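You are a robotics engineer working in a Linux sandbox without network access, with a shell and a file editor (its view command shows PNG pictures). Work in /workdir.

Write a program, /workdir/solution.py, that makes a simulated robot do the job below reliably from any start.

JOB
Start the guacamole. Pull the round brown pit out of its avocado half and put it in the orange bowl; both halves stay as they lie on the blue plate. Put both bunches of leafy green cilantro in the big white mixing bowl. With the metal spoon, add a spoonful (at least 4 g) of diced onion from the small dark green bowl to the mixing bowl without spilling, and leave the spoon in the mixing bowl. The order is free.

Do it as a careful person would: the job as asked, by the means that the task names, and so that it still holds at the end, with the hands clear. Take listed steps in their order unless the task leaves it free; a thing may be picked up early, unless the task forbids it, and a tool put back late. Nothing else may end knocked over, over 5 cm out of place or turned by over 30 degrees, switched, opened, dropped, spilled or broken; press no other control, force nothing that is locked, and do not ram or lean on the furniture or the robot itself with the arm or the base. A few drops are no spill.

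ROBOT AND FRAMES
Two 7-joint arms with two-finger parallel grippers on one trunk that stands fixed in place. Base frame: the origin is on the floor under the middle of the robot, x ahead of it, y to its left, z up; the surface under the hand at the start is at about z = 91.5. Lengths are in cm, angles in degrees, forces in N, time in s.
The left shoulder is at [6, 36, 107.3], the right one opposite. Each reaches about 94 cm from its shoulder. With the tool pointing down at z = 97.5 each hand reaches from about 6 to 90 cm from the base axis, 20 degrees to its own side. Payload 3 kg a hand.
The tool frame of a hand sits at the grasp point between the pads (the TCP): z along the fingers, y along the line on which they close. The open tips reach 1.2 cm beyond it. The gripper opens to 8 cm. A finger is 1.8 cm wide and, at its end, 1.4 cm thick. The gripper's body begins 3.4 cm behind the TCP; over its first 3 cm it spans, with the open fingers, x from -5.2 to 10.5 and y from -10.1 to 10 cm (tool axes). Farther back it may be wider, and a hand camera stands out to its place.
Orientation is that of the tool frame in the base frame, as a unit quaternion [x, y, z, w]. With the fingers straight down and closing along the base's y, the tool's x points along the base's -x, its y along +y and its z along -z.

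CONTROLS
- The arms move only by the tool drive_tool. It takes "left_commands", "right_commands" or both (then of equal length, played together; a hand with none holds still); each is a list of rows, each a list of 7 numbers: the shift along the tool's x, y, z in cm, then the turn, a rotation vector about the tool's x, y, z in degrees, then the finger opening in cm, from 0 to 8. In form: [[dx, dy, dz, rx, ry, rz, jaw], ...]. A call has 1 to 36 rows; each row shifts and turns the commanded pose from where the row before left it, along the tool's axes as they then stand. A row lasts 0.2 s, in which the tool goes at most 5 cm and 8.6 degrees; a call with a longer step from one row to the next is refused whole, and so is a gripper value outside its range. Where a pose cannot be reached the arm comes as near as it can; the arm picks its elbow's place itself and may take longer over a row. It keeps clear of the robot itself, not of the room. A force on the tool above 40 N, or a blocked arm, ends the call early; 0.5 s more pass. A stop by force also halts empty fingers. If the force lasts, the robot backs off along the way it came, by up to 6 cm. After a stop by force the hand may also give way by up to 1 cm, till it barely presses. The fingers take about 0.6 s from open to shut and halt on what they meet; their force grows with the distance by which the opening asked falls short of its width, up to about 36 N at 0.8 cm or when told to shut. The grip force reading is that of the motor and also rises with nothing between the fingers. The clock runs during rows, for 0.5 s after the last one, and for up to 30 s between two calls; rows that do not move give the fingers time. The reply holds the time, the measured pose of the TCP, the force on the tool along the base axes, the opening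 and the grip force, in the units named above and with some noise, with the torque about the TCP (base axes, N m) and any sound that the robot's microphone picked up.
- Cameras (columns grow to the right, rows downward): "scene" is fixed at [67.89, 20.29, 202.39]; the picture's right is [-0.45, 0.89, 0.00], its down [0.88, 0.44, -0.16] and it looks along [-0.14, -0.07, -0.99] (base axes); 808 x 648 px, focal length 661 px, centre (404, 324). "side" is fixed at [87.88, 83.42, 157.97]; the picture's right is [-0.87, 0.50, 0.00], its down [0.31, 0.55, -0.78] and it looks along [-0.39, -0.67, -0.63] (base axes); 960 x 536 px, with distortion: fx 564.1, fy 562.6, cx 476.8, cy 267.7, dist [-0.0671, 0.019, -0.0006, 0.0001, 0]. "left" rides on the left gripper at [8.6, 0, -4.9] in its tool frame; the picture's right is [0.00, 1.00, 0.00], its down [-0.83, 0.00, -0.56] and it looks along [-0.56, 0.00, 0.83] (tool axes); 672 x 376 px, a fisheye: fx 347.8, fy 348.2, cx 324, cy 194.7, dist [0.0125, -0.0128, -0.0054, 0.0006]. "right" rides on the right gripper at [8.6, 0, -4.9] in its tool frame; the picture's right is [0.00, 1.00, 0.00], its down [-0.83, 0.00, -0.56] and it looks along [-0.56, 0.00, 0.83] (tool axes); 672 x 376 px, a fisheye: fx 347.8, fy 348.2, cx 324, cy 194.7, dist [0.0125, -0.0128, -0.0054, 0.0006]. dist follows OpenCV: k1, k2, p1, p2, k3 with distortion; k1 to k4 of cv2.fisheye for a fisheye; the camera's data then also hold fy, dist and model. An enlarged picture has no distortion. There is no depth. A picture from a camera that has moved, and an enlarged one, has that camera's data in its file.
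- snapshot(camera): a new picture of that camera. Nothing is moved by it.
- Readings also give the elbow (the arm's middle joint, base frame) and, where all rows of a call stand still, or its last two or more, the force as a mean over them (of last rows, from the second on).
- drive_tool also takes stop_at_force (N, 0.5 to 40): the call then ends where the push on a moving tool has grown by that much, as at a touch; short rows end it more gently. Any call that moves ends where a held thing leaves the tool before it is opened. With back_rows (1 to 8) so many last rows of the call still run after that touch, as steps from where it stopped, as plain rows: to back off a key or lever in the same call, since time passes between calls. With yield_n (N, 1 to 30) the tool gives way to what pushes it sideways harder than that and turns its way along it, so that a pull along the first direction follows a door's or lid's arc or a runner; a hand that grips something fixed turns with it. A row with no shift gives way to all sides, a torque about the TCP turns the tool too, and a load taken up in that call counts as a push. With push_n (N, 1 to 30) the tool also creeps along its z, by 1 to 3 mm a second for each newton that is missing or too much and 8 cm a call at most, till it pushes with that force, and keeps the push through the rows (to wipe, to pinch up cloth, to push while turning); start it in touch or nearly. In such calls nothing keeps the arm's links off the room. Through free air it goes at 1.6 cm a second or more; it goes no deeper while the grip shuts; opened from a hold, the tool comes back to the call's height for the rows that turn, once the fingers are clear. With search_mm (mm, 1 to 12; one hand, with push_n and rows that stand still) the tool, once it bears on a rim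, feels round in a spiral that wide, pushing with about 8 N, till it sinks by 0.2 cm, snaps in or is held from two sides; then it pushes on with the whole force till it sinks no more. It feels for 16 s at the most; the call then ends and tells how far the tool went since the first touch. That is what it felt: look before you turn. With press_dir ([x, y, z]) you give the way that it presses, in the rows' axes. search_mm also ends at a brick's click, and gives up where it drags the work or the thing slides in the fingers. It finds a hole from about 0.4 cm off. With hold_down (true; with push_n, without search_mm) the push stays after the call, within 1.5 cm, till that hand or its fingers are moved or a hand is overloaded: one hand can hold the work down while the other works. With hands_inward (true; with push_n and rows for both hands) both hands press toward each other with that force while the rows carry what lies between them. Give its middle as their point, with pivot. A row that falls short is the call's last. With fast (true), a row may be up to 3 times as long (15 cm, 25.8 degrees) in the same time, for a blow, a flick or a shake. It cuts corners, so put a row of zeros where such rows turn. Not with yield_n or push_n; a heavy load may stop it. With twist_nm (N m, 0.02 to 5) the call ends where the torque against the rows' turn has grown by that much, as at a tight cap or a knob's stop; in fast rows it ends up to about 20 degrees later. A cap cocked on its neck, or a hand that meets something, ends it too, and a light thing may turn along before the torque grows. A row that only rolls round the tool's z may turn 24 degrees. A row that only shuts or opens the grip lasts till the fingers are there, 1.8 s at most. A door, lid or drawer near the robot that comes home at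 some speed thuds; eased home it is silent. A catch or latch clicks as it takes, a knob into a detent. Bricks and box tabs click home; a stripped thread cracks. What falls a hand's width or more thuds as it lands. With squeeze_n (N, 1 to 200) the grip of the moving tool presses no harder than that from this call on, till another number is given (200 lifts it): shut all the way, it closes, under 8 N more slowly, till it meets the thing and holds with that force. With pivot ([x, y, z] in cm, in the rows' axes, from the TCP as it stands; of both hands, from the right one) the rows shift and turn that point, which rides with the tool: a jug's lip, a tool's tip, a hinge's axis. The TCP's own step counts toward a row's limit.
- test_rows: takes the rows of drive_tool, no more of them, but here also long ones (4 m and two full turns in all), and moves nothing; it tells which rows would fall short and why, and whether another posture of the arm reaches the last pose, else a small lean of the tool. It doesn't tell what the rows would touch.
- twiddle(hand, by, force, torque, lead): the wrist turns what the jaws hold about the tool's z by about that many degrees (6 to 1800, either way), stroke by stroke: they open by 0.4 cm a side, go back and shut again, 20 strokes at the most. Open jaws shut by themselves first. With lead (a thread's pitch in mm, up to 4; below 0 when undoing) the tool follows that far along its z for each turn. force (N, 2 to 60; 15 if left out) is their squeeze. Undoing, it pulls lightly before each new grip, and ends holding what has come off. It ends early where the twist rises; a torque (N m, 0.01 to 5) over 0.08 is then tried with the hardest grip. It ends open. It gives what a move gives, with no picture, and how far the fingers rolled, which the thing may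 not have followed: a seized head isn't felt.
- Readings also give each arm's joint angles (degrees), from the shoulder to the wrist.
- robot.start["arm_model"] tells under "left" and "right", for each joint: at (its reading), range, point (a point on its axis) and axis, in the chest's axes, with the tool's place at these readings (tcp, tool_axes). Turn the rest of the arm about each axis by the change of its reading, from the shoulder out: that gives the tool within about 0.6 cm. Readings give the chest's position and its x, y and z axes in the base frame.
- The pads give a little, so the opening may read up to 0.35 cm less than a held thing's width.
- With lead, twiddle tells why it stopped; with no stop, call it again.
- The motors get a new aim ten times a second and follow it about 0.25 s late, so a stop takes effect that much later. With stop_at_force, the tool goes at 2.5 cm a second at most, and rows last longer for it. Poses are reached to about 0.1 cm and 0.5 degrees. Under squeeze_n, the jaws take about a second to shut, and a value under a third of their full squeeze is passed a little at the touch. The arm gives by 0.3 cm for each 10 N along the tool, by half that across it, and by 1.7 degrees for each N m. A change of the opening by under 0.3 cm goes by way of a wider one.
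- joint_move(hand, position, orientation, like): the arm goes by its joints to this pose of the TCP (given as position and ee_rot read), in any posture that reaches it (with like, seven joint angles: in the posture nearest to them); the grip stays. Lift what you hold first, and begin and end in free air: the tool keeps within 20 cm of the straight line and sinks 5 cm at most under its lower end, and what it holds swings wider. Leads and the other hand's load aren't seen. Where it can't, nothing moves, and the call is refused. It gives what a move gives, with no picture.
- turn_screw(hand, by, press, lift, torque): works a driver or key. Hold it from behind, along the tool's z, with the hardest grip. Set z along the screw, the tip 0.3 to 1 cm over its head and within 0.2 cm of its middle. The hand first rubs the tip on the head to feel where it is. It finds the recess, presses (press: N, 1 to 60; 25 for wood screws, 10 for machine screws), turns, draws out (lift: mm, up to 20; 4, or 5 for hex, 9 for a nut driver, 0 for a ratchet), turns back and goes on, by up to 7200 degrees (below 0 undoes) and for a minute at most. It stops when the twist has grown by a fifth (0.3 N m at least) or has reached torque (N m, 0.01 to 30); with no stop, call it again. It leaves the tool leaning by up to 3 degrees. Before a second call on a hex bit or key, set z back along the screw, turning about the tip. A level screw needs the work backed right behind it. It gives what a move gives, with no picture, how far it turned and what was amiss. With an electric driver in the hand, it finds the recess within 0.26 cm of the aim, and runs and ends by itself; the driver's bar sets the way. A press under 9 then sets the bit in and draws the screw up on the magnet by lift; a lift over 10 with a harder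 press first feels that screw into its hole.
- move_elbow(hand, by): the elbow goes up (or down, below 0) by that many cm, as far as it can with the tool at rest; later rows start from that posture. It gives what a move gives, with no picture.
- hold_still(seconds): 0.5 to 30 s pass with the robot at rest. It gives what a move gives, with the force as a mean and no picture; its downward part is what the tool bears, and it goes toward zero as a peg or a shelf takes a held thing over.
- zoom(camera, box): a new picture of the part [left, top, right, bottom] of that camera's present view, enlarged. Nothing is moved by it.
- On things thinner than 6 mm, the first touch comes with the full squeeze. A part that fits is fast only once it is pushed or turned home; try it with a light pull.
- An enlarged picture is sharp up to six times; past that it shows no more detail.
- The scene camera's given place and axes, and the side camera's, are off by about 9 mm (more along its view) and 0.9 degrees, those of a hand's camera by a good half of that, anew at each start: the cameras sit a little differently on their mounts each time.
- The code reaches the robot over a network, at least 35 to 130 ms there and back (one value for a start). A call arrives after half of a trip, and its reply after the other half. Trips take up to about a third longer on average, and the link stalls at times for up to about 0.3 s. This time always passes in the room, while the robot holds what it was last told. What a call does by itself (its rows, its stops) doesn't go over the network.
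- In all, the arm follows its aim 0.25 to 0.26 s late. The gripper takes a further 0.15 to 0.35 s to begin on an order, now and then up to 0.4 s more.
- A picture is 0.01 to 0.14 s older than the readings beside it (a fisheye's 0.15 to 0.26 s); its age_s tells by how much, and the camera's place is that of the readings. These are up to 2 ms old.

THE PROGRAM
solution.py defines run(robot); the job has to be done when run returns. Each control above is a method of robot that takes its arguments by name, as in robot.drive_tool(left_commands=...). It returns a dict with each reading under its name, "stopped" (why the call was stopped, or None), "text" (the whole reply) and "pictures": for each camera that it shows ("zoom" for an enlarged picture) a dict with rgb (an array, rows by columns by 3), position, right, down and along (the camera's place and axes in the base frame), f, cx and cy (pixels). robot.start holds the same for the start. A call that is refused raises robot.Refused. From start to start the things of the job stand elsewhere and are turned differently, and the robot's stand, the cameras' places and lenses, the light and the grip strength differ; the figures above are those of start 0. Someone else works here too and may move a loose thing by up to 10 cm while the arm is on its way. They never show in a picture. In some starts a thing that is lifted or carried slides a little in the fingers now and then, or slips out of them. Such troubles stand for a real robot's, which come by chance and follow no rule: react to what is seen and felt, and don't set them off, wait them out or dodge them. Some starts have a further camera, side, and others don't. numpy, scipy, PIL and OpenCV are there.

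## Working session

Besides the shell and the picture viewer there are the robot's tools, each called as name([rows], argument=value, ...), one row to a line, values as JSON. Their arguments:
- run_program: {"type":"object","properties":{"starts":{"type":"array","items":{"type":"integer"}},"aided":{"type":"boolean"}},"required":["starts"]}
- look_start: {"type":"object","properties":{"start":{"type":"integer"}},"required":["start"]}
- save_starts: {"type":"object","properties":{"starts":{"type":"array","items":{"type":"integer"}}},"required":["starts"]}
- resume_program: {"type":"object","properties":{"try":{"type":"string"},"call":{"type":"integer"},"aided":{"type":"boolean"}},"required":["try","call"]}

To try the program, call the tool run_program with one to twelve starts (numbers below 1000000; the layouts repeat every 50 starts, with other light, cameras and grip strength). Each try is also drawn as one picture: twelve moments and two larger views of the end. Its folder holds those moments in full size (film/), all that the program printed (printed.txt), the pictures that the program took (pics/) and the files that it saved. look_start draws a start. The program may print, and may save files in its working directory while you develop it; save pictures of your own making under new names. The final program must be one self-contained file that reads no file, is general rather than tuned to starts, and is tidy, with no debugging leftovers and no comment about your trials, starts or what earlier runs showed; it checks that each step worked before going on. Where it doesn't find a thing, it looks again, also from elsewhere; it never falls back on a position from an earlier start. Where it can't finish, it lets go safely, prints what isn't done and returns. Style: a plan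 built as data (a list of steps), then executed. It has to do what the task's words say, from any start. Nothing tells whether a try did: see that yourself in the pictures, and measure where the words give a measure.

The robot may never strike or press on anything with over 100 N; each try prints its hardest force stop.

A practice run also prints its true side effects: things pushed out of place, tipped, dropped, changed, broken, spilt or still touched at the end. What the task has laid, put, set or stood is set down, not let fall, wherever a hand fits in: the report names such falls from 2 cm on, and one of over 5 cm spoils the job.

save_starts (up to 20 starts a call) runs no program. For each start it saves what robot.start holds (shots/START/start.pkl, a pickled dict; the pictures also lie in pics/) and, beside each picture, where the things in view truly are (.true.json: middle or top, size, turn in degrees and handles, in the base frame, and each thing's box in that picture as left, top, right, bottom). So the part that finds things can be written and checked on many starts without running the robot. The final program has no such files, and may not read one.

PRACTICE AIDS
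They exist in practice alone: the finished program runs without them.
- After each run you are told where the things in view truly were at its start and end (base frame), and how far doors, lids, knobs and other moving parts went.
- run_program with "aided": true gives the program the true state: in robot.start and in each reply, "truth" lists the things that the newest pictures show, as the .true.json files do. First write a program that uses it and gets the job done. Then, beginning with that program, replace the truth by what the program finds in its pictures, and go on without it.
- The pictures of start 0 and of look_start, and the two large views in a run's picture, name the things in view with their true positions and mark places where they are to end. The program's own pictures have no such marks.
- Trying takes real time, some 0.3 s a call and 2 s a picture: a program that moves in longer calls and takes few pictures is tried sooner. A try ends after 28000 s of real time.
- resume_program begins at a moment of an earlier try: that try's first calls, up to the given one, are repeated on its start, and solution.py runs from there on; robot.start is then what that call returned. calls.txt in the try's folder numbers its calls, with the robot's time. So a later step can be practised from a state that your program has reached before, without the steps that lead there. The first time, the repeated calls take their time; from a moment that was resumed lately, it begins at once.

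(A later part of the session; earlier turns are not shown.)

```bash
cd /workdir; cat src/d_job.py
```

```text
# ---------------------------------------------------------------- the job

# Paths of the spoon's tip as (cm ahead of the bowl's middle, cm over the counter, dip).
OVER_BOWL = (2.0, 14.0, 0)
PAST_BOWL = (7.5, 14.0, 0)
DIVE = [OVER_BOWL, (-1.0, 10.0, 40), (-2.0, 5.5, 60)]
SCOOP = [DIVE[-1], (-1.4, 2.4, 58), (-0.1, 1.55, 47), (1.4, 1.7, 35), (2.4, 2.6, 23),
         (2.5, 4.0, 12), (2.3, 5.9, -3)]
SHAKE = [(-3, 8), (-3, 15), (-3, 8), (-3, 0), (-3, -8), (-3, -15), (-3, -8), (-3, 0),
         (4, 0), (11, 0), (4, 0), (-3, 0)]
CARRY = (2.4, 12.3, -3)
POUR = [CARRY, (2.0, 8.0, 18), (1.2, 5.0, 31), (0.3, 3.2, 42), (-0.7, 3.0, 55), (-1.5, 3.5, 64)]
WITHDRAW = [POUR[-1], (0.0, 10.0, 40), OVER_BOWL]
LAY = [OVER_BOWL, (3.5, 7.0, 22), (4.6, 3.0, 30), (5.0, 1.3, 32)]


class Job:
    """What is known about the counter, and the actions and checks of the plan."""

    def __init__(self, robot):
        self.robot = robot
        self.hands = [Hand(robot, "left"), Hand(robot, "right")]
        self.hand = self.hands[0]
        self.places, self.known = {}, set()
        self.course = None
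        self.seat = Seat()
        self.onion = 0.0
        self.finders = {
            "mixing bowl": (find_mixing_bowl, None, 80),
            "onion bowl": (find_onion_bowl, "mixing bowl", 40),
            "orange bowl": (find_orange_bowl, "mixing bowl", 60),
            "plate": (find_plate, "mixing bowl", 40),
            "pit": (find_pit, "plate", 30),
            "spoon": (find_spoon, "onion bowl", 32),
            "cilantro": (lambda *view: find_cilantro(*view, self.at("mixing bowl")),
                         "mixing bowl", 62),
        }

    # ------------------------------------------------------------ looking

    def at(self, name):
        return self.places[name].centre

    def nearest(self, name):
        return min(self.hands, key=lambda hand: apart(hand.shoulder, self.at(name)))

    def scene(self):
        return Picture(self.robot.snapshot(camera="scene")["pictures"]["scene"])

    def wide_views(self):
        """Pictures of the whole counter: from the fixed camera, then from the hands."""
        for hand in self.hands:
            hand.park()
        yield self.scene()
        for hand in self.hands:
            for turn, out in product((-30, 10, 50), (48, 30)):
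                way = hand.sign * turn
                hand.travel(hand.shoulder + out * heading(way) + up(20), way + 180, 10)
                yield hand.look()
            hand.park()
            yield self.scene()

    def survey(self, *needed, wanted=()):
        """Finds roughly those of the things whose place isn't known, each beside another."""
        views = self.wide_views()
        while not self.known.issuperset(needed):
            picture = next(views, None)
            if picture is None:
                raise Failed(f"no camera shows the {' or the '.join(set(needed) - self.known)}")
            for name, (_, beside, reach) in self.finders.items():
                if name in {*needed, *wanted} - self.known and beside in (None, *self.places):
                    self.spot(name, picture, self.at(beside) if beside else AHEAD, reach)

    def spot(self, name, picture, near, reach):
        found = self.finders[name][0](picture, near, reach)
        DEBUG_NOTE(self, name, found)
        if found:
            self.places[name] = found
            self.known.add(name)
        return found

    def sight(self, name):
        """Finds a thing again, from farther off if need be. True if the hand's camera showed it."""
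        hand = self.hand
        for lift in (0, 8, 8):
            hand.rise(hand.position[2] + lift)
            if self.spot(name, hand.look(), self.at(name), 13):
                return True
        if not self.spot(name, self.scene(), self.at(name), 25):
            self.known.discard(name)
            raise Failed(f"the {name} isn't where it was")
        return False

    def approach(self, name, pose_for, slack):
        """Goes to the pose that suits a thing until a look from there shows it as expected."""
        self.survey(name)
        for _ in range(5):
            expected = self.places[name]
            self.hand.travel(*pose_for(expected))
            if self.sight(name):
                seen = self.places[name]
                if apart(seen.centre, expected.centre) < slack and abs(wrap(seen.yaw - expected.yaw)) < 12:
                    return seen
        raise Failed(f"the {name} can't be pinned down")

    def look_down_on(self, name, distance):
        """Finds a thing exactly from straight above, and leaves the camera there."""
        hand = self.hand
        self.approach(name, lambda thing: hand.view_pose(
            thing.centre, hand.outward(thing.centre) + 10 * hand.sign, CAMERA_TILT, distance), 4)
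        return hand.picture

    def use(self, hand):
        """Gives the counter to this hand and, the first time, measures how its camera sits."""
        for other in self.hands:
            if other is not hand:
                other.park()
        self.hand = hand
        for shift in (0, 10):
            if hand.mount is None:
                spot = self.at("onion bowl") + shift * heading(
                    bearing(self.at("orange bowl") - self.at("onion bowl")))
                across, views = heading(hand.outward(spot) + 90), []
                for turn, tilt, aside, distance in ((180, 0, -6, 30), (180, 0, 6, 30),
                                                    (100, 17, 0, 25), (20, 34, 0, 28)):
                    hand.aim(spot + aside * across, hand.outward(spot) + hand.sign * turn,
                             tilt, distance)
                    hand.settle()
                    views.append((hand.look(), hand.measured()[1]))
                hand.mount = camera_mount(views, spot)
                hand.balance = hand.balance * colour_balance(views, spot)
                DEBUG_NOTE(self, "mount", (hand.mount, hand.balance))
        if hand.mount is None:
            hand.mount = np.zeros(6)
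        return hand

    def find_things(self):
        self.survey("mixing bowl", "onion bowl", "orange bowl", wanted=self.finders)

    def things_are_found(self):
        return all(name in self.places for name in ("mixing bowl", "onion bowl", "orange bowl"))

    # ------------------------------------------------------------ the pit

    def take_pit(self):
        self.survey("plate", "pit")
        hand = self.use(self.nearest("mixing bowl"))
        bowl = self.at("mixing bowl")
        hand.jaw = 4.2 if self.at("pit")[2] == PIT_SEATED else 5.5
        pit = self.approach("pit", lambda pit: (pit.centre + up(9), bearing(pit.centre - bowl) + 8, 0),
                            0.8).centre
        seated = pit[2] == PIT_SEATED
        hand.move(pit + up(3.6))
        hand.settle()
        hand.lower(pit[2] + 0.3 * seated, 3, 0.3)
        if hand.position[2] > pit[2] + 1.5 or pit_in_line(hand.look(), pit) is None:
            raise Failed("the pit isn't between the fingers")
        if seated:
            hand.move(hand.position - up(0.15))
        hand.grip(PIT, 2.6, 3.9)
        self.known.discard("pit")
        before = flesh_round(hand.look(), pit)
        hand.move(hand.position + up(2), pace=0.5)
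        hand.check_hold()
        after = flesh_round(hand.look(), pit + up(2))
        DEBUG_NOTE(self, "flesh", (np.sum(before & after), np.sum(before | after)))
        if seated and np.sum(before & after) > 0.7 * np.sum(before | after):
            hand.lower(hand.source[0][2], 3)
            hand.open(4.2)
            raise Failed("the avocado half came up with the pit")

    def put_pit(self):
        hand = self.hand
        yaw = hand.yaw
        bowl = self.approach("orange bowl", lambda bowl: (bowl.centre + up(13), yaw, 0), 3.5).centre
        hand.check_hold()
        hand.move(bowl + up(6.5), pace=2)
        hand.lower(COUNTER + 2, 3)
        if hand.position[2] > COUNTER + 5:
            raise Failed("the pit touched something above the bowl's floor")
        hand.open(4.5)
        hand.rise(COUNTER + 13)

    def pit_is_in_bowl(self):
        picture = self.look_down_on("orange bowl", 27)
        pit = find_pit(picture, self.at("orange bowl"), 6)
        return bool(pit) and apart(pit.centre, self.at("orange bowl")) < 4.5

    # ------------------------------------------------------------ the spoon

    def room_for_grip(self, spoon, slide):
        """How far the leaning gripper's body would stay from the bowls round the spoon."""
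        gaps = []
        for name, radius in (("onion bowl", 5.2), ("orange bowl", 8.5), ("mixing bowl", 14)):
            along, across, _ = (self.at(name) - spoon.centre) @ axes(spoon.yaw)
            outside = np.maximum(np.abs([along + slide + 6.9, across]) - [2.6, 10.2], 0)
            gaps.append(np.hypot(*outside) - radius)
        return min(gaps)

    def hover_over_spoon(self):
        self.hand.jaw = 3.0
        return self.approach("spoon", lambda spoon: (
            spoon.centre + axes(spoon.yaw) @ SPOON_GRIP + up(12), spoon.yaw, SPOON_TILT), 1.0)

    def poise_over_spoon(self, point, yaw, tilt):
        self.hand.travel(point + up(5.5), yaw, tilt)
        self.hand.settle()

    def lower_onto_spoon(self, point):
        self.hand.lower(point[2], 4, 0.5)
        if self.hand.position[2] > point[2] + 0.5:
            raise Failed("the hand touched something on its way down to the spoon")

    def turn_spoon_round(self, spoon):
        """Turns the spoon end for end with upright fingers, whose body passes over the bowls."""
        hand = self.hand
        neck, height = 0.8 * heading(spoon.yaw), up(2.2)
        first, last = next(
            (yaw, yaw + turn) for yaw, turn in product((spoon.yaw, spoon.yaw + 180), (180, -180))
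            if abs(hand.wound(spoon.centre, yaw + turn, 0) - hand.wound(spoon.centre, yaw, 0) - turn) < 50)
        hand.travel(spoon.centre + neck + up(13), first, 0)
        self.poise_over_spoon(spoon.centre + neck + height, first, 0)
        self.lower_onto_spoon(spoon.centre + height)
        hand.grip(LEVEL_SPOON, 0.25, 1.5)
        hand.travel(spoon.centre - neck + height + up(3), last, 0)
        hand.check_hold()
        hand.lower(COUNTER + height[2] + 0.1, 3, 0.3)
        hand.open(3.0)
        self.places["spoon"] = Found(spoon.centre, spoon.yaw + 180)

    def take_spoon(self):
        self.survey("spoon")
        hand = self.use(self.nearest("mixing bowl"))
        self.look_down_on("onion bowl", 28)
        spoon = self.hover_over_spoon()
        DEBUG_NOTE(self, "room", [self.room_for_grip(spoon, s) for s in (0, 1.5)] + [self.room_for_grip(Found(spoon.centre, spoon.yaw + 180), s) for s in (0, 1.5)])
        if self.room_for_grip(spoon, 1.5) < 0.3:
            self.turn_spoon_round(spoon)
            spoon = self.hover_over_spoon()
        slide = next((s for s in (0, 0.5, 1.0) if self.room_for_grip(spoon, s) > 0.4), 1.5)
        point = spoon.centre + axes(spoon.yaw) @ (SPOON_GRIP - [slide, 0, 0.05 * slide])
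        self.poise_over_spoon(point, spoon.yaw, SPOON_TILT)
        roll = spoon_roll(hand.look(), spoon)
        DEBUG_NOTE(self, "roll", roll)
        if roll is None:
            raise Failed("the spoon is no longer under the hand")
        self.lower_onto_spoon(point)
        if abs(roll) > 7:
            self.roll_fingers(np.clip(roll, -12, 12))
        hand.grip(BARE_SPOON, 0.55, 1.4)
        self.choose_course()
        self.known.discard("spoon")
        self.seat = Seat(slide)
        hand.follow([(hand.position + up(3 * f), hand.axes) for f in ramp(3)])

    def roll_fingers(self, roll):
        """Rolls the fingers round a handle that lies aslant; shut askew, they would flip it on edge."""
        hand = self.hand
        handle = hand.position - HANDLE_SEAT + up(0.03 * abs(roll))
        hand.open(2.0)
        frames = [axes(hand.yaw, 0, roll * f) for f in ramp(3)]
        hand.follow([(handle + frame @ HANDLE_SEAT, frame @ tool_axes(0, SPOON_TILT)) for frame in frames])

    def choose_course(self):
        """The way that the spoon and the bunches point in the mixing bowl."""
        bowl, onion = self.at("mixing bowl"), self.at("onion bowl")
        hand = self.nearest("mixing bowl")
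        other = self.nearest("cilantro") if "cilantro" in self.places else hand

        def cost(yaw):
            fine = (abs(wrap(yaw - bearing(bowl - onion))) <= 75,
                    apart(onion - 22 * heading(yaw), hand.shoulder) > 40,
                    hand.can_turn_to(onion, yaw), hand.can_turn_to(bowl, yaw),
                    other.can_turn_to(bowl, yaw))
            return abs(wrap(yaw - other.outward(bowl))) + 1000 * fine.count(False)

        self.course = min(range(-180, 180, 2), key=cost)

    def spoon_pose(self, bowl, ahead, height, dip, roll=0):
        """The hand's position and axes that bring the spoon's tip there."""
        level = axes(self.course, dip, roll)
        tip = bowl + heading(self.course) * ahead + up(height)
        return (tip - level @ (SPOON_TIP - SPOON_GRIP + [self.seat.slide, 0, 0]),
                level @ tool_axes(0, SPOON_TILT + self.seat.sag))

    def spoon_stand(self, bowl, ahead, height, dip):
        """The same as a position, yaw and tilt."""
        position = self.spoon_pose(bowl, ahead, height, dip)[0]
        return position, self.course, SPOON_TILT + self.seat.sag - dip

    def sweep(self, bowl, path, rows, **options):
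        """Leads the spoon's tip along a path. Returns True if a touch asked for ended it."""
        if np.linalg.norm(self.spoon_stand(bowl, *path[0])[0] - self.hand.position) > 0.3:
            self.hand.move(*self.spoon_stand(bowl, *path[0]))
        return self.hand.follow([self.spoon_pose(bowl, *point) for point in smooth_path(path, rows)],
                                **options)

    def hold_spoon_over(self, name, stand, aside=0.0):
        """Holds the spoon at a stand over a bowl, or beside it for a free view; gives the bowl's place."""
        def pose_for(bowl):
            poses = [self.spoon_stand(bowl.centre + side * heading(self.course + 90), *stand)
                     for side in (aside, -aside)]
            return min(poses, key=lambda pose: abs(apart(pose[0], self.hand.shoulder) - 50))

        bowl = self.approach(name, pose_for, 3.5).centre
        self.hand.check_hold()
        return bowl

    def measure_seat(self):
        """Sees against the white of the mixing bowl how the spoon sits in the fingers."""
        bowl = self.hold_spoon_over("mixing bowl", OVER_BOWL)
        seat = spoon_seat(self.hand.picture, *self.hand.measured())
        DEBUG_NOTE(self, "grip", seat)
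        if seat is None or not -2.5 < seat.slide < 3 or abs(seat.sag) > 25:
            self.hand.put_back()
            raise Failed("the spoon doesn't sit right in the fingers")
        self.seat = seat
        return bowl

    def scoop(self):
        """Takes a spoonful and shakes off, over the bowl, what lies loose. False if it is hindered."""
        hand = self.hand
        bowl = self.hold_spoon_over("onion bowl", PAST_BOWL, 7.5)
        if self.sweep(bowl, DIVE, 10, stop_at_force=6) or self.sweep(bowl, SCOOP, 28, stop_at_force=6):
            hand.move(*self.spoon_stand(bowl, -1.0, 7.0, 58), pace=0.8)
            return False
        hand.follow([self.spoon_pose(bowl, *SCOOP[-1][:2], dip, roll) for dip, roll in SHAKE])
        hand.load = FULL_SPOON
        hand.move(*self.spoon_stand(bowl, *CARRY))
        return True

    def pour(self):
        hand = self.hand
        bowl = self.hold_spoon_over("mixing bowl", CARRY)
        position, yaw, tilt = self.spoon_stand(bowl, *POUR[-1])
        spot = bowl + np.clip(hand.within_reach(position, yaw, tilt) - position, -3.2, 3.2)
        if self.sweep(spot, POUR, 22, stop_at_force=6):
            hand.move(*self.spoon_stand(spot, -1.0, 6.0, 60), pace=0.8)
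        hand.load = BARE_SPOON
        self.sweep(spot, WITHDRAW, 10)

    def measure_onion(self):
        bowl = self.hold_spoon_over("mixing bowl", PAST_BOWL, 8)
        self.onion = onion_area(self.hand.look_closely(bowl + up(1), 7.5), bowl)
        DEBUG_NOTE(self, "onion area", self.onion)

    def add_onion(self):
        hand = self.hand
        for _ in range(5):
            if self.onion >= ENOUGH_ONION:
                return
            self.measure_seat()
            if hand.width < hand.source[3] - 0.09 or abs(self.seat.sag) > 12 or abs(self.seat.roll) > 9:
                hand.put_back()
                raise Failed("the spoon isn't firm in the fingers")
            if self.scoop():
                self.pour()
                self.measure_onion()
        if self.onion < ENOUGH_ONION:
            raise Failed("too little onion has reached the mixing bowl")

    def leave_spoon(self):
        hand = self.hand
        self.sweep(self.measure_seat(), LAY, 18, stop_at_force=3)
        if hand.position[2] > COUNTER + 11:
            raise Failed("the spoon touched something above the bowl's floor")
        hand.open(2.2)
        hand.move(hand.position + up(5), pace=1)

    def onion_and_spoon_are_in_bowl(self):
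        if self.onion < ENOUGH_ONION:
            return False
        hand = self.hand
        bowl = self.approach("mixing bowl", lambda bowl: hand.view_pose(
            bowl.centre + up(3), self.course, 30, 24), 4).centre
        return spoon_leans_in(hand.picture, bowl, self.course)

    # ------------------------------------------------------------ the cilantro

    def straddle(self, bunch, tilt, z):
        """Brings the open fingers down on both sides of a bunch, a little aside if one lands on top."""
        hand = self.hand
        for aside in (0, 1.2, -1.2):
            hand.move(at_height(bunch.centre + aside * heading(bunch.yaw + 90), BUNCH_GRIP + 6.5),
                      bunch.yaw, tilt)
            for force in (3, 6):
                if hand.position[2] > z + 0.3:
                    hand.lower(z, force)
            if hand.position[2] < BUNCH_GRIP + 0.9:
                return
            hand.rise(BUNCH_GRIP + 6.5)
        raise Failed("the fingers don't get down beside the cilantro")

    def take_bunch(self):
        self.survey("cilantro")
        hand = self.use(self.nearest("cilantro"))
        if self.course is None:
            self.choose_course()
        tilt = np.clip(hand.least_tilt(self.at("mixing bowl") + up(11), self.course) + 9, 25, 35)
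        hand.jaw = 8.0
        bunch = self.approach("cilantro", lambda bunch: (at_height(bunch.centre, COUNTER + 20),
                                                         bunch.yaw, tilt), 1.5)
        above = hand.picture
        hand.move(at_height(bunch.centre, BUNCH_GRIP + 6.5), bunch.yaw, tilt)
        hand.settle()
        if not still_there(above, hand.look(),
                           at_height(bunch.centre + 4 * heading(bunch.yaw), BUNCH_GRIP + 2)):
            raise Failed("the cilantro is no longer under the hand")
        DEBUG_NOTE(self, "still", DEBUG[-1])
        self.straddle(bunch, tilt, BUNCH_GRIP - BOARD * lies_on_counter(above, bunch.centre))
        DEBUG_NOTE(self, 'on counter', None)
        hand.grip(BUNCH, 4.0, 7.2, force=BUNCH_SQUEEZE)
        self.known.discard("cilantro")
        hand.move(at_height(hand.position, BUNCH.lane), pace=1.5)
        hand.check_hold()

    def ease_stems_off_rim(self):
        hand = self.hand
        hand.move(hand.position + up(0.4))
        hand.move(hand.position + 1.2 * heading(self.course), pace=0.3, stop_at_force=3)
        hand.lower(COUNTER + 8, 3, 0.4)

    def put_bunch(self, side):
        hand = self.hand
        offset = side * 3.0 * heading(self.course + 90) - 2.5 * heading(self.course)

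        def pose_over(bowl):
            position = at_height(bowl.centre + offset, BUNCH.lane)
            return position, self.course, max(hand.least_tilt(position, self.course),
                                              hand.source[2] - 20)

        hand.travel(*pose_over(self.approach("mixing bowl", pose_over, 2)))
        hand.check_hold()
        hand.lower(COUNTER + 8, 3, 0.5)
        for _ in range(2):
            if hand.position[2] > COUNTER + 11.7:
                self.ease_stems_off_rim()
        self.release_bunch()

    def release_bunch(self):
        """Opens the fingers and draws them off, a little aside if the bunch comes along."""
        hand = self.hand
        hand.open()
        spot, back = hand.position, up(0.7) - 1.7 * hand.axes[:, 2]
        for aside in (1.5, -1.5, 0):
            hand.move(spot + 0.5 * back, pace=0.6)
            before = hand.look()
            hand.move(spot + 1.5 * back, pace=0.6)
            if not rides_along(before, hand.look()):
                break
            hand.move(spot, pace=0.5, stop_at_force=3)
            hand.move(spot + aside * hand.axes[:, 1], pace=0.3, stop_at_force=3)
        DEBUG_NOTE(self, "rides", None)
        hand.move(spot + 3.3 * back, pace=1.2)

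    def bunches_are_in_bowl(self, count):
        hand = self.hand
        bowl = self.approach("mixing bowl", lambda bowl: hand.view_pose(
            bowl.centre + up(8), hand.outward(bowl.centre) + 5 * hand.sign, 45, 25), 4).centre
        DEBUG_NOTE(self, "leaf area", leaf_area(hand.picture, bowl))
        return leaf_area(hand.picture, bowl) > LEAF_COVER[count]

    # ------------------------------------------------------------ after trouble

    def free_hand(self):
        """Opens fingers that have lost their load and lifts the hand clear."""
        hand = self.hand
        self.known -= {"pit", "spoon", "cilantro"}
        hand.wait()
        if not hand.holds():
            hand.open(max(hand.jaw, hand.width + 1.5))
        hand.rise(hand.lane)
        if hand.twist > 70:
            hand.park()

    def let_go(self):
        if self.hand.holds():
            self.hand.put_back()
        self.free_hand()


# ---------------------------------------------------------------- the plan

Step = namedtuple("Step", "goal take then check")
TRIES = 6


def make_plan(job):
    return [
        Step("finding the bowls", job.find_things, [], job.things_are_found),
        Step("the pit in the orange bowl", job.take_pit, [job.put_pit], job.pit_is_in_bowl),
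        Step("a spoonful of onion and the spoon in the mixing bowl", job.take_spoon,
             [job.add_onion, job.leave_spoon], job.onion_and_spoon_are_in_bowl),
        Step("the first bunch of cilantro in the mixing bowl", job.take_bunch,
             [partial(job.put_bunch, 1)], partial(job.bunches_are_in_bowl, 1)),
        Step("the second bunch of cilantro in the mixing bowl", job.take_bunch,
             [partial(job.put_bunch, -1)], partial(job.bunches_are_in_bowl, 2)),
    ]


def carry_out(job, step):
    """Tries a step until its check passes. Returns whether it did."""
    troubles = (Failed, job.robot.Refused)
    for _ in range(TRIES):
        try:
            if not job.hand.holds():
                step.take()
            for action in step.then:
                action()
        except troubles as trouble:
            print(f"Trouble with {step.goal}: {trouble}.")
            with suppress(*troubles):
                job.free_hand()
        with suppress(*troubles):
            if not job.hand.holds() and step.check():
                return True
    with suppress(*troubles):
        job.let_go()
    return False


def run(robot):
    job = Job(robot)
    plan = make_plan(job)
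    undone = []
    for step in plan:
        if step is not plan[0] and not job.things_are_found() or not carry_out(job, step):
            undone.append(step.goal)
    for hand in job.hands:
        with suppress(Failed, robot.Refused):
            hand.park()
    print(f"Not done: {'; '.join(undone)}." if undone else "Every step is done and checked.")
```

```bash
cd /workdir; cat src/a_base.py src/b0_util.py src/b1_calib.py
```

```text
from collections import namedtuple
from contextlib import suppress
from functools import partial
from itertools import product

import cv2
import numpy as np
from scipy import ndimage, optimize
from scipy.interpolate import PchipInterpolator
from scipy.spatial.transform import Rotation

# Lengths are in cm, angles in degrees, forces in N.
COUNTER = 91.5
COUNTER_COLOUR = np.array([1.08, 1.0, 0.76])
AHEAD = np.array([60.0, 0.0, COUNTER])
CAMERA_AT = np.array([8.6, 0.0, -4.9])
CAMERA_TILT = 34.0
WRIST = 20.7
ARM_REACH = 70.3
PARKED_JOINTS = [-20, -42, 0, 129, 0, 94, -20]

PIT_SEATED = COUNTER + 3.8
PIT_LOOSE = COUNTER + 2.0
SPOON_GRIP = np.array([-3.0, 0.0, 1.6])
HANDLE_SEAT = np.array([0.0, 0.0, 0.65])
HANDLE_SLOPE = 9.0
SPOON_TIP = np.array([9.4, 0.0, 1.3])
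SPOON_TILT = 35.0
ENOUGH_ONION = 11.0
BOARD = 2.0
BUNCH_GRIP = COUNTER + BOARD + 4.0
BUNCH_SQUEEZE = 9
LEAF_COVER = {1: 35.0, 2: 98.0}


class Failed(Exception):
    """A step did not work; the text says what was seen or felt."""


# ---------------------------------------------------------------- geometry

def up(z):
    return np.array([0.0, 0.0, z])


def at_height(point, z):
    return np.array([point[0], point[1], z])


def heading(angle):
    return np.array([np.cos(np.radians(angle)), np.sin(np.radians(angle)), 0.0])


def bearing(vector):
    return np.degrees(np.arctan2(vector[1], vector[0]))


def wrap(angle):
    return (angle + 180) % 360 - 180


def apart(a, b):
    return np.hypot(a[0] - b[0], a[1] - b[1])


def axes(yaw, dip=0.0, roll=0.0):
    """Axes whose x points along yaw and dips below the level."""
    return Rotation.from_euler("ZYX", [yaw, dip, roll], degrees=True).as_matrix()


def tool_axes(yaw, tilt):
    """Fingers down, the camera's side toward yaw, the tips leaning that way by tilt."""
    return axes(yaw, -tilt, 180)


def ramp(rows):
    """Fractions of a move of so many full rows, with a soft start and end."""
    rows = max(1, int(np.ceil(rows)))
    speed = np.convolve(np.ones(rows), np.ones(min(rows, 4)))
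    return np.cumsum(speed) / speed.sum()


def smooth_path(points, rows):
    """Rows along a curve through points given as (ahead, height, dip)."""
    points = np.array(points, float)
    lengths = np.linalg.norm(np.diff(points, axis=0) * [1, 1, 0.1], axis=1)
    knots = np.r_[0, np.cumsum(lengths)]
    return PchipInterpolator(knots, points)(ramp(rows) * knots[-1])


# ---------------------------------------------------------------- pictures

class Picture:
    """A picture with its camera's lens and place."""

    def __init__(self, data):
        self.rgb = data["rgb"]
        self.position = np.array(data["position"], float)
        self.axes = np.array([data["right"], data["down"], data["along"]], float).T
        self.focal = np.array([data["f"], data.get("fy", data["f"])])
        self.centre = np.array([data["cx"], data["cy"]])
        self.fisheye = np.array(data["dist"], float) if data.get("model") == "fisheye" else None

    def project(self, points):
        x, y, z = np.moveaxis((np.asarray(points) - self.position) @ self.axes, -1, 0)
        if self.fisheye is None:
            scale = 1 / np.maximum(z, 1e-3)
        else:
            radius = np.hypot(x, y) + 1e-9
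            angle = np.minimum(np.arctan2(radius, z), 1.3)
            scale = angle * np.polyval([*self.fisheye[::-1], 1], angle ** 2) / radius
        return np.stack([x * scale, y * scale], -1) * self.focal + self.centre

    def sees(self, points):
        pixels = self.project(points)
        return np.all((pixels > 1) & (pixels < np.array(self.rgb.shape[1::-1]) - 2), axis=-1)


class Flat:
    """A picture redrawn to scale on a square of a plane; columns run along the plane's x."""

    def __init__(self, picture, centre, reach, scale, plane=np.eye(3)):
        self.centre, self.scale, self.plane = np.array(centre, float), scale, plane
        self.half = int(reach * scale)
        rows, columns = np.indices((2 * self.half + 1,) * 2)
        self.points = self.point(columns, rows)
        self.radius = np.hypot(rows - self.half, columns - self.half) / scale
        pixels = picture.project(self.points).astype(np.float32)
        self.valid = picture.sees(self.points)
        self.rgb = cv2.remap(picture.rgb, pixels, None, cv2.INTER_CUBIC,
                             borderMode=cv2.BORDER_REPLICATE)

    def point(self, column, row):
        offset = (np.stack([column, row], -1) - self.half) / self.scale
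        return self.centre + offset @ self.plane[:, :2].T

    def blur(self, image, cm):
        return cv2.GaussianBlur(image.astype(np.float32), (0, 0), cm * self.scale)

    def hsv(self, cm=0.08):
        """Hue in degrees, saturation and value up to 1."""
        return cv2.split(cv2.cvtColor(self.blur(self.rgb, cm) / 255, cv2.COLOR_RGB2HSV))


def peak(image):
    """Column, row and value of the highest point, between pixels."""
    row, column = np.unravel_index(np.argmax(image), image.shape)

    def between(line, at):
        if not 0 < at < len(line) - 1:
            return at
        before, top, after = line[at - 1:at + 2]
        return at + 0.5 * (before - after) / min(before - 2 * top + after, -1e-9)

    return between(image[row], column), between(image[:, column], row), image[row, column]


def peaks(image, least, spacing):
    """The peaks over least, highest first."""
    image = image.astype(np.float32)
    while image.max() > least:
        column, row, value = peak(image)
        yield column, row, value
        cv2.circle(image, (round(column), round(row)), int(spacing), float(least), -1)


def edge_field(rgb, blur):
    """Edges as complex numbers: twice the angle of their normal, and a clearness up to 1."""
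    image = cv2.GaussianBlur(np.log(rgb.astype(np.float32) + 30), (0, 0), blur)
    down, right = np.gradient(image * blur, axis=(0, 1))
    field = np.sum((right + 1j * down) ** 2, axis=2)
    size = np.sqrt(np.abs(field))
    return field / (size * (size + 0.03) + 1e-12)


def correlate(image, kernel):
    parts = (np.real, np.imag) if np.iscomplexobj(image) else (np.real,)
    return sum(cv2.filter2D(part(image).astype(np.float32), -1, part(kernel).astype(np.float32),
                            borderType=cv2.BORDER_CONSTANT) for part in parts)


def offsets(reach, scale):
    """A square grid of offsets as complex numbers."""
    steps = np.arange(-int(reach * scale), int(reach * scale) + 1) / scale
    return steps[None, :] + 1j * steps[:, None]


def best_fit(score, guesses, steps):
    """The highest score that is reached uphill from the best few guesses, and where."""
    def climb(start):
        corners = start + np.r_[np.zeros((1, len(steps))), np.diag(steps)]
        return optimize.minimize(lambda x: -score(x), start, method="Nelder-Mead",
                                 options={"initial_simplex": corners, "xatol": 0.01, "fatol": 0.001})

    top = min(map(climb, sorted(np.array(list(guesses)), key=score)[-8:]), key=lambda top: top.fun)
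    return top.x, -top.fun


# ---------------------------------------------------------------- camera mounts

def shared_specks(first, second):
    """Pairs of points at which two flat views show the same speck."""
    def fine(flat):
        grey = np.log(flat.rgb.mean(axis=2) + 10)
        return flat.blur(grey, 0.06) - flat.blur(grey, 0.4)

    a, b = fine(first), fine(second)
    patch, search = int(1.2 * first.scale), int(3.6 * first.scale)
    both = ndimage.minimum_filter(first.valid & second.valid, 2 * patch, mode="constant")
    both = np.pad(both[search:-search, search:-search], search)
    specks = cv2.goodFeaturesToTrack(a, 500, 0.001, patch, mask=both.astype(np.uint8))
    pairs = []
    for x, y in [] if specks is None else specks[:, 0].astype(int):
        match = cv2.matchTemplate(b[y - search:y + search + 1, x - search:x + search + 1],
                                  a[y - patch:y + patch + 1, x - patch:x + patch + 1],
                                  cv2.TM_CCOEFF_NORMED)
        column, row, likeness = peak(match)
        cv2.circle(match, (round(column), round(row)), patch // 3, 0, -1)
        if likeness > max(0.65, match.max() + 0.2):
            pairs.append((first.point(x, y), second.point(x + column + patch - search,
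                                                          y + row + patch - search)))
    return np.reshape(pairs, (-1, 2, 3))


def camera_mount(views, spot):
    """The shift and turn of a hand's camera, in tool axes, that make its views agree.

    Each view is a picture of the counter round the spot and the tool's axes at that moment.
    Returns None if the views have too little in common.
    """
    flats = [Flat(picture, at_height(spot, COUNTER), 24, 12) for picture, _ in views]
    links = [(views[a], views[b], shared_specks(flats[a], flats[b]))
             for a in range(len(views)) for b in range(a)]

    def on_counter(view, points, mount):
        picture, frame = view
        origin = picture.position + frame @ mount[:3]
        rays = (points - picture.position) @ Rotation.from_rotvec(frame @ mount[3:]).as_matrix().T
        return (origin + rays * (COUNTER - origin[2]) / rays[:, 2:])[:, :2]

    def gaps(mount):
        return np.concatenate([on_counter(a, pairs[:, 0], mount) - on_counter(b, pairs[:, 1], mount)
                               for a, b, pairs in links])

    mount, likely = np.zeros(6), np.repeat([0.3, 0.006], 3)
    for slack in np.geomspace(1, 0.06, 12):
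        weight = 1 / (1 + np.sum(gaps(mount) ** 2, axis=1, keepdims=True) / slack ** 2)
        mount = optimize.least_squares(
            lambda m: np.r_[np.ravel(gaps(m) * weight), slack * m / likely], mount, x_scale=likely).x
    agreeing = np.sum(np.linalg.norm(gaps(mount), axis=1) < 0.2)
    DEBUG.append(([len(l[2]) for l in links], int(agreeing), round(float(np.median(np.linalg.norm(gaps(mount), axis=1))),3)))
    return mount if agreeing >= 30 and np.all(np.abs(mount) < 10 * likely) else None


def colour_balance(views, spot):
    """The gains that give the counter round the spot its usual colour in those views."""
    flats = [Flat(picture, at_height(spot, COUNTER), 24, 2) for picture, _ in views]
    rgb = np.concatenate([flat.rgb[flat.valid] for flat in flats])
    by_brightness = rgb[np.argsort(rgb[:, 1])]
    colour = np.median(by_brightness[len(rgb) // 2:9 * len(rgb) // 10], axis=0) + 1
    return COUNTER_COLOUR * colour[1] / colour
```

```bash
cd /workdir; cat src/b2_find.py src/b3_herb.py
```

```text
# ---------------------------------------------------------------- finding things
# Each finder takes a picture, a point to search round and a reach, and gives a Found or None.

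Found = namedtuple("Found", "centre yaw", defaults=[0.0])
Colours = namedtuple("Colours", "hue saturation value redness")


def ring_colours(picture, centre, inner, outer):
    """The colours between two radii round a centre."""
    points = centre + np.array([radius * heading(angle) for angle in range(0, 360, 5)
                                for radius in np.linspace(inner, outer, 5)])
    x, y = np.round(picture.project(points[picture.sees(points)])).astype(int).T
    rgb = np.float32(picture.rgb[y, x] if len(x) else [[0, 0, 0]]) + 1
    return Colours(*cv2.cvtColor(rgb[None] / 256, cv2.COLOR_RGB2HSV)[0].T,
                   np.log(rgb[:, 0] / rgb[:, 1]))


def usual(colours):
    return Colours(*np.median(colours, axis=1))


def blue(hue, saturation, value, *_):
    return (hue > 150) & (hue < 235) & (saturation > 0.22) & (value > 0.1)


def find_rim(picture, near, reach, radius, z, fits, behind_leaves=False):
    """The clearest round rim of that radius and height whose colours fit."""
    far = reach > 30
    flat = Flat(picture, at_height(near, z), reach + radius + 1, 6 if far else 10)
    grid = offsets(radius + 1, flat.scale)
    ring = np.exp(-((np.abs(grid) - radius) * flat.scale / 1.3) ** 2)
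    ring /= ring.sum()
    hidden = ndimage.binary_closing(leafy(flat), iterations=5) & behind_leaves
    seen = ndimage.binary_erosion(flat.valid & ~hidden, iterations=3)
    score = correlate(edge_field(flat.rgb, 1.2) * seen, ring * np.exp(2j * np.angle(grid)))
    score *= (flat.radius < reach) / np.maximum(correlate(seen, ring), 0.6)
    for column, row, v in peaks(score, 0.55 if far else 0.38, 1.5 * flat.scale):
        centre = flat.point(column, row)
        if fits(partial(ring_colours, picture, centre)):
            DEBUG.append(v)
            return Found(at_height(centre, COUNTER))
    return None


def find_mixing_bowl(picture, near, reach):
    def fits(colours):
        wall = colours(9.3, 10.4)
        return np.mean((wall.saturation < 0.42) & (wall.value > 0.3) & (wall.redness > -0.15)) > 0.3

    return find_rim(picture, near, reach, 10.8, COUNTER + 9.1, fits, behind_leaves=True)


def find_onion_bowl(picture, near, reach):
    def fits(colours):
        wall, onion = usual(colours(4.3, 4.8)), usual(colours(1.5, 3.2))
        return (wall.value < 0.5 and wall.redness < 0.15 and onion.saturation < 0.45
                and onion.redness > wall.redness + 0.06)

    return find_rim(picture, near, reach, 5.05, COUNTER + 4.8, fits)


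def find_orange_bowl(picture, near, reach):
    def fits(colours):
        lip = max(usual(colours(r, r + 0.15)).redness for r in np.arange(6.3, 7.2, 0.15))
        inside = usual(colours(3, 5.5))
        return inside.value > 0.35 and inside.saturation < 0.6 and -0.05 < inside.redness < lip - 0.1

    return find_rim(picture, near, reach, 6.75, COUNTER + 5.3, fits)


def find_plate(picture, near, reach):
    flat = Flat(picture, at_height(near, COUNTER + 1), reach + 11, 3)
    disc = np.abs(offsets(11, flat.scale)) < 11
    share = correlate(blue(*flat.hsv(0.3)) & flat.valid, disc / disc.sum())
    column, row, score = peak(share * (flat.radius < reach))
    return Found(flat.point(column, row)) if score > 0.3 else None


def brown_disc(flat, reach):
    """The place most like the pit, and how like it is."""
    hue, saturation, value = flat.hsv()
    brown = (np.abs(wrap(hue - 15)) < 20) & (saturation > 0.45) & (value > 0.1) & flat.valid
    size = np.abs(offsets(2.8, flat.scale))
    inside, around = [
        correlate(brown, zone) / np.maximum(correlate(flat.valid, zone), 0.7 * zone.sum())
        for zone in (size < 1.75, (size > 1.75) & (size < 2.6))]
    column, row, score = peak((inside - around) * (flat.radius < reach))
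    return flat.point(column, row), score


def pit_in_line(picture, point):
    """A point on the line of sight to the pit, if the pit shows about at that point."""
    sight = point - picture.position
    facing = axes(bearing(sight), np.degrees(np.arctan2(-sight[2], np.hypot(*sight[:2]))) - 90)
    centre, score = brown_disc(Flat(picture, point, 4.5, 20, facing), 1.3)
    DEBUG.append(score)
    return centre if score > 0.55 else None


def find_pit(picture, near, reach):
    """The pit in its avocado half, or lying loose."""
    flat = Flat(picture, at_height(near, PIT_SEATED), reach + 3, 10)
    centre = pit_in_line(picture, brown_disc(flat, reach)[0])
    if centre is None:
        return None
    close, wide = [np.mean(blue(*ring_colours(picture, centre, *radii)))
                   for radii in ((2.1, 2.6), (4, 6))]
    z = PIT_SEATED if wide > 0.2 and close < 0.3 else PIT_LOOSE
    sight = centre - picture.position
    return Found(centre + sight * (z - centre[2]) / sight[2])


def flesh_round(picture, pit):
    """Where avocado flesh shows round the pit."""
    flat = Flat(picture, pit, 5, 10)
    hue, saturation, value = flat.hsv()
    return (hue > 42) & (hue < 110) & (saturation > 0.45) & (value > 0.25) & flat.valid


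def spoon_outline():
    """Points round the spoon as it lies: along it from its middle, across it, over the counter."""
    along, across, height = np.array([
        (-9.4, 0.0, 0.2), (-9.2, 0.4, 0.2), (-8.6, 0.58, 0.2), (-5.5, 0.57, 0.5), (-2.5, 0.45, 1.0),
        (1.5, 0.3, 1.6), (2.7, 0.27, 1.7), (3.3, 0.45, 1.5), (4.0, 1.3, 1.4), (5.0, 1.8, 1.3),
        (6.1, 1.93, 1.2), (7.0, 1.8, 1.2), (8.0, 1.4, 1.2), (8.8, 0.85, 1.2), (9.25, 0.4, 1.2),
        (9.35, 0.0, 1.2)]).T
    knots = np.r_[0, np.cumsum(np.hypot(np.diff(along), np.diff(across)))]
    side = PchipInterpolator(knots, np.c_[along, across, height])(np.arange(0.1, knots[-1], 0.2))
    return np.r_[side, side[::-1] * [1, -1, 1]]


SPOON = spoon_outline()
SPOON_PARTS = SPOON[:, 0] > 3.3, SPOON[:, 0] <= 3.3


def spoon_match(picture, field, origin, frame):
    """How well the edges of a picture follow both the spoon's head and its handle in that pose."""
    points = origin + SPOON @ frame.T
    pixels = picture.project(points)
    way = (np.roll(pixels, 1, axis=0) - np.roll(pixels, -1, axis=0)) @ [1, 1j]
    edges = ndimage.map_coordinates(field, pixels.T[::-1], order=1)
    match, seen = -np.real(edges * np.exp(-2j * np.angle(way))), picture.sees(points)
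    head, handle = [match[part & seen].sum() / max(np.sum(part & seen), 0.45 * part.sum())
                    for part in SPOON_PARTS]
    return (head + handle + 2 * min(head, handle)) / 4


def find_spoon(picture, near, reach):
    """The spoon lying on the counter; its yaw points to its head."""
    flat = Flat(picture, at_height(near, COUNTER + 1.2), reach + 10, 7)
    field = edge_field(flat.rgb, 1.0) * ndimage.binary_erosion(flat.valid, iterations=3)
    guesses, half = [], 10 * flat.scale
    for yaw in range(0, 360, 4):
        outline = SPOON[:, :2] @ [1, 1j] * np.exp(1j * np.radians(yaw)) * flat.scale
        normals = -np.exp(2j * np.angle(np.roll(outline, 1) - np.roll(outline, -1)))
        score = flat.radius < reach
        for part in SPOON_PARTS:
            kernel, at = np.zeros((2 * half + 1,) * 2, complex), np.round(outline[part])
            np.add.at(kernel, (half + at.imag.astype(int), half + at.real.astype(int)), normals[part])
            score = score * np.maximum(correlate(field, kernel), 0)
        column, row, top = peak(score)
        guesses.append((top, (*flat.point(column, row)[:2], yaw)))
    field = edge_field(picture.rgb, 1.0)
    pose, score = best_fit(
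        lambda pose: spoon_match(picture, field, at_height(pose, COUNTER), axes(pose[2])),
        [pose for _, pose in sorted(guesses)[-8:]], [0.3, 0.3, 2])
    DEBUG.append(score)
    head = usual(ring_colours(picture, at_height(pose, COUNTER + 1) + 6.3 * heading(pose[2]), 0.2, 1.4))
    clear = score > 0.5 and abs(head.redness - 0.1) < 0.2 if reach > 30 else score > 0.33
    return Found(at_height(pose, COUNTER), pose[2]) if clear else None


def spoon_roll(picture, spoon):
    """How far the lying spoon is rolled about its length; None if it isn't there."""
    field = edge_field(picture.rgb, 1.0)

    def match(pose):
        along, across, lift, turn, roll = pose
        frame = axes(spoon.yaw + turn, 0, roll)
        middle = spoon.centre + axes(spoon.yaw) @ [along, across, lift + 1.2]
        return spoon_match(picture, field, middle - frame @ up(1.2), frame) - 0.02 * abs(lift)

    poses = product((-0.3, 0, 0.3), np.arange(-0.4, 0.41, 0.1), (0, 0.4, 0.8), range(-2, 3), (-15, 0, 15))
    pose, score = best_fit(match, poses, [0.1, 0.1, 0.3, 1, 4])
    DEBUG.append((pose, score))
    return pose[4] if score > 0.38 else None


Seat = namedtuple("Seat", "slide sag across roll", defaults=[0.0] * 4)


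def spoon_seat(picture, position, frame):
    """How the spoon sits in the shut fingers; None if it isn't there."""
    field = edge_field(picture.rgb, 1.3)

    def match(seat):
        slide, sag, across, roll = seat
        level = frame @ tool_axes(0, SPOON_TILT).T @ axes(0, sag)
        rolled = level @ axes(0, -HANDLE_SLOPE, roll) @ axes(0, HANDLE_SLOPE)
        handle = position + level @ ([slide, across, 0] - HANDLE_SEAT)
        origin = handle - rolled @ (SPOON_GRIP - HANDLE_SEAT)
        doubt = 0.002 * abs(sag) + 0.001 * abs(roll) + max(abs(across) - 0.15, 0)
        return spoon_match(picture, field, origin, rolled) - doubt

    seats = product(np.arange(-2.5, 3.1, 0.25), range(-15, 31, 3), (-0.1, 0, 0.1), range(-15, 16, 5))
    seat, score = best_fit(match, seats, [0.1, 1, 0.05, 3])
    DEBUG.append((seat, score))
    return Seat(*seat) if score > 0.4 else None


def spoon_leans_in(picture, bowl, yaw):
    """Whether the spoon leans in the mixing bowl, about along yaw."""
    field = edge_field(picture.rgb, 1.3)

    def match(pose):
        ahead, across, turn, dip = pose
        frame = axes(yaw + turn, dip)
        tip = bowl + axes(yaw) @ [ahead, across, 1.5]
        return spoon_match(picture, field, tip - frame @ SPOON_TIP, frame)

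    poses = product(np.arange(1, 7.5, 0.5), np.arange(-2.5, 2.6, 0.3), range(-15, 16, 3), (27, 34))
    return best_fit(match, poses, [0.2, 0.2, 1, 2])[1] > 0.38


def onion_area(picture, bowl):
    """How many square cm of the mixing bowl's floor are covered by diced onion."""
    flat = Flat(picture, at_height(bowl, COUNTER + 1.3), 7, 25)
    red, green, blue_part = np.log(flat.blur(flat.rgb, 0.06) + 10).transpose(2, 0, 1)
    pink = (2 * red + blue_part) / 3 - green
    floor = flat.valid & (flat.radius < 6)
    dice = floor & (pink > np.median(pink[flat.radius < 6]) + 0.02)
    return ndimage.binary_opening(dice, iterations=4).sum() / flat.scale ** 2


def leafy(flat):
    """Where the view shows dark green leaves; cut limes are brighter and smooth."""
    hue, saturation, value = flat.hsv(0.1)
    green = (hue > 58) & (hue < 150) & (saturation > 0.42) & (value > 0.07) & flat.valid
    bright = value > 1.4 * min(np.median(np.r_[value[green], 0.25]), 0.3)
    smooth = ndimage.binary_opening(bright, np.abs(offsets(1.5, flat.scale)) < 1.5)
    return green & ~ndimage.binary_dilation(smooth, iterations=int(0.4 * flat.scale))


def leaf_area(picture, bowl):
    """How many square cm within the mixing bowl's rim are covered by leaves."""
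    flat = Flat(picture, at_height(bowl, COUNTER + 8.5), 12, 8)
    return np.sum(leafy(flat) & (flat.radius < 11)) / flat.scale ** 2


def bunch_shape(yaw, gap, margin=0.0):
    """The outline, at 3 pixels a cm, of a bunch or of two that lie side by side, gap apart."""
    local = offsets(12, 3) * np.exp(-1j * np.radians(yaw))
    half_width = np.interp(local.real, [-10.5, -9.5, -6, -2, 6.5, 9, 10.5],
                           [-2, 1.2, 1.8, 3.1, 3.1, 1.8, -2])
    return np.clip((half_width + margin - np.abs(np.abs(local.imag) - gap / 2)) * 2 + 0.5, 0, 1)


def stem_streaks(yaw, gap):
    """The edges that the stems of such bunches show."""
    local = offsets(12, 3) * np.exp(-1j * np.radians(yaw))
    stems = (np.abs(local.real + 8) < 2) & (np.abs(np.abs(local.imag) - gap / 2) < 1.8)
    return -np.exp(2j * np.radians(yaw)) * stems


def grip_beside(bunch, neighbour):
    """A grip on the bunch, shifted so that one finger comes down in the crease to its neighbour."""
    along, across, _ = (bunch.centre - neighbour.centre) @ axes(bunch.yaw)
    shift = np.sign(across) * np.clip(5.1 - abs(across) / 2, 0, 2.3) * (abs(along) < 9)
    return Found(bunch.centre + shift * heading(bunch.yaw + 90), bunch.yaw)


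def find_cilantro(picture, near, reach, bowl):
    """Where to grip the bunch nearest to the mixing bowl; the yaw points from stems to leaves."""
    flat = Flat(picture, at_height(near, COUNTER + 6), reach + 11, 6)
    leaves = leafy(flat) & (np.linalg.norm(flat.points[..., :2] - bowl[:2], axis=-1) > 12)
    view = np.where(leaves, 1.0, -0.6 * flat.valid)[::2, ::2]
    hue, saturation, _ = flat.hsv(0.15)
    green = (hue > 50) & (hue < 150) & (saturation > 0.4) & flat.valid
    streaks = ndimage.uniform_filter(edge_field(flat.rgb, 0.8) * green, 2)[::2, ::2]

    def fit(gap):
        tops = []
        for yaw in range(0, 360, 3):
            outline = 1.5 * bunch_shape(yaw, gap) - 0.5 * bunch_shape(yaw, gap, 1)
            score = correlate(view, outline) + 4 * correlate(streaks, stem_streaks(yaw, gap))
            score /= bunch_shape(yaw, 0).sum()
            tops.append((*peak(np.where(flat.radius[::2, ::2] < reach, score, 0)), yaw))
        column, row, score, yaw = max(tops, key=lambda top: top[2])
        return Found(flat.point(2 * column, 2 * row), yaw), score, (round(row), round(column))

    pair, together, _ = max(fit(5.7), fit(6.8), key=lambda found: found[1])
    first, first_score, pixel = fit(0)
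    middle = np.zeros_like(view)
    middle[pixel] = 1
    taken = correlate(middle, bunch_shape(first.yaw + 180, 0)) > 0.5
    view[taken], streaks[taken] = -0.1, 0
    second, second_score, _ = fit(0)
    DEBUG.append(np.array([together, first_score, second_score]))
    if together > max(1.15, 0.9 * (first_score + second_score)):
        grips = [Found(pair.centre + side * heading(pair.yaw + 90), pair.yaw) for side in (-5.1, 5.1)]
    elif min(first_score, second_score) > 0.5:
        grips = [grip_beside(first, second), grip_beside(second, first)]
    elif first_score > 0.5:
        grips = [first]
    else:
        return None
    centre, yaw = min(grips, key=lambda grip: apart(grip.centre, bowl))
    return Found(centre - 1.8 * heading(yaw), yaw)


def lies_on_counter(picture, point):
    """Whether the pale counter shows round the point, rather than the wooden board."""
    around = ring_colours(picture, at_height(point, COUNTER + 1), 6, 9)
    pale = (around.saturation < 0.42) & (around.value > 0.3)
    wood = (around.saturation > 0.45) & (around.redness > 0.2)
    DEBUG.append((pale.mean(), wood.mean()))
    return pale.mean() > 0.3 and wood.mean() < 0.15


def rides_along(before, after):
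    """Whether the leaves before a hand's camera have stayed in their place in the picture."""
    height, width = before.rgb.shape[:2]
    old, new = [cv2.GaussianBlur(grey, (0, 0), 2) - cv2.GaussianBlur(grey, (0, 0), 12)
                for grey in (np.float32(before.rgb[..., 1]), np.float32(after.rgb[..., 1]))]
    old, new = [image[height // 5 - edge:4 * height // 5 + edge, 2 * width // 5 - edge:3 * width // 5 + edge]
                for image, edge in ((old, 0), (new, 8))]
    DEBUG.append(cv2.matchTemplate(new, old, cv2.TM_CCOEFF_NORMED).max())
    return cv2.matchTemplate(new, old, cv2.TM_CCOEFF_NORMED).max() > 0.6


def still_there(before, after, point):
    """Whether two pictures show the same leaves at the point."""
    old, new = [flat.blur(flat.rgb[..., 1], 0.15) - flat.blur(flat.rgb[..., 1], 1.0)
                for flat in (Flat(before, point, 3, 8), Flat(after, point, 3.9, 8))]
    DEBUG.append(peak(cv2.matchTemplate(new, old, cv2.TM_CCOEFF_NORMED)))
    return cv2.matchTemplate(new, old, cv2.TM_CCOEFF_NORMED).max() > 0.4
```

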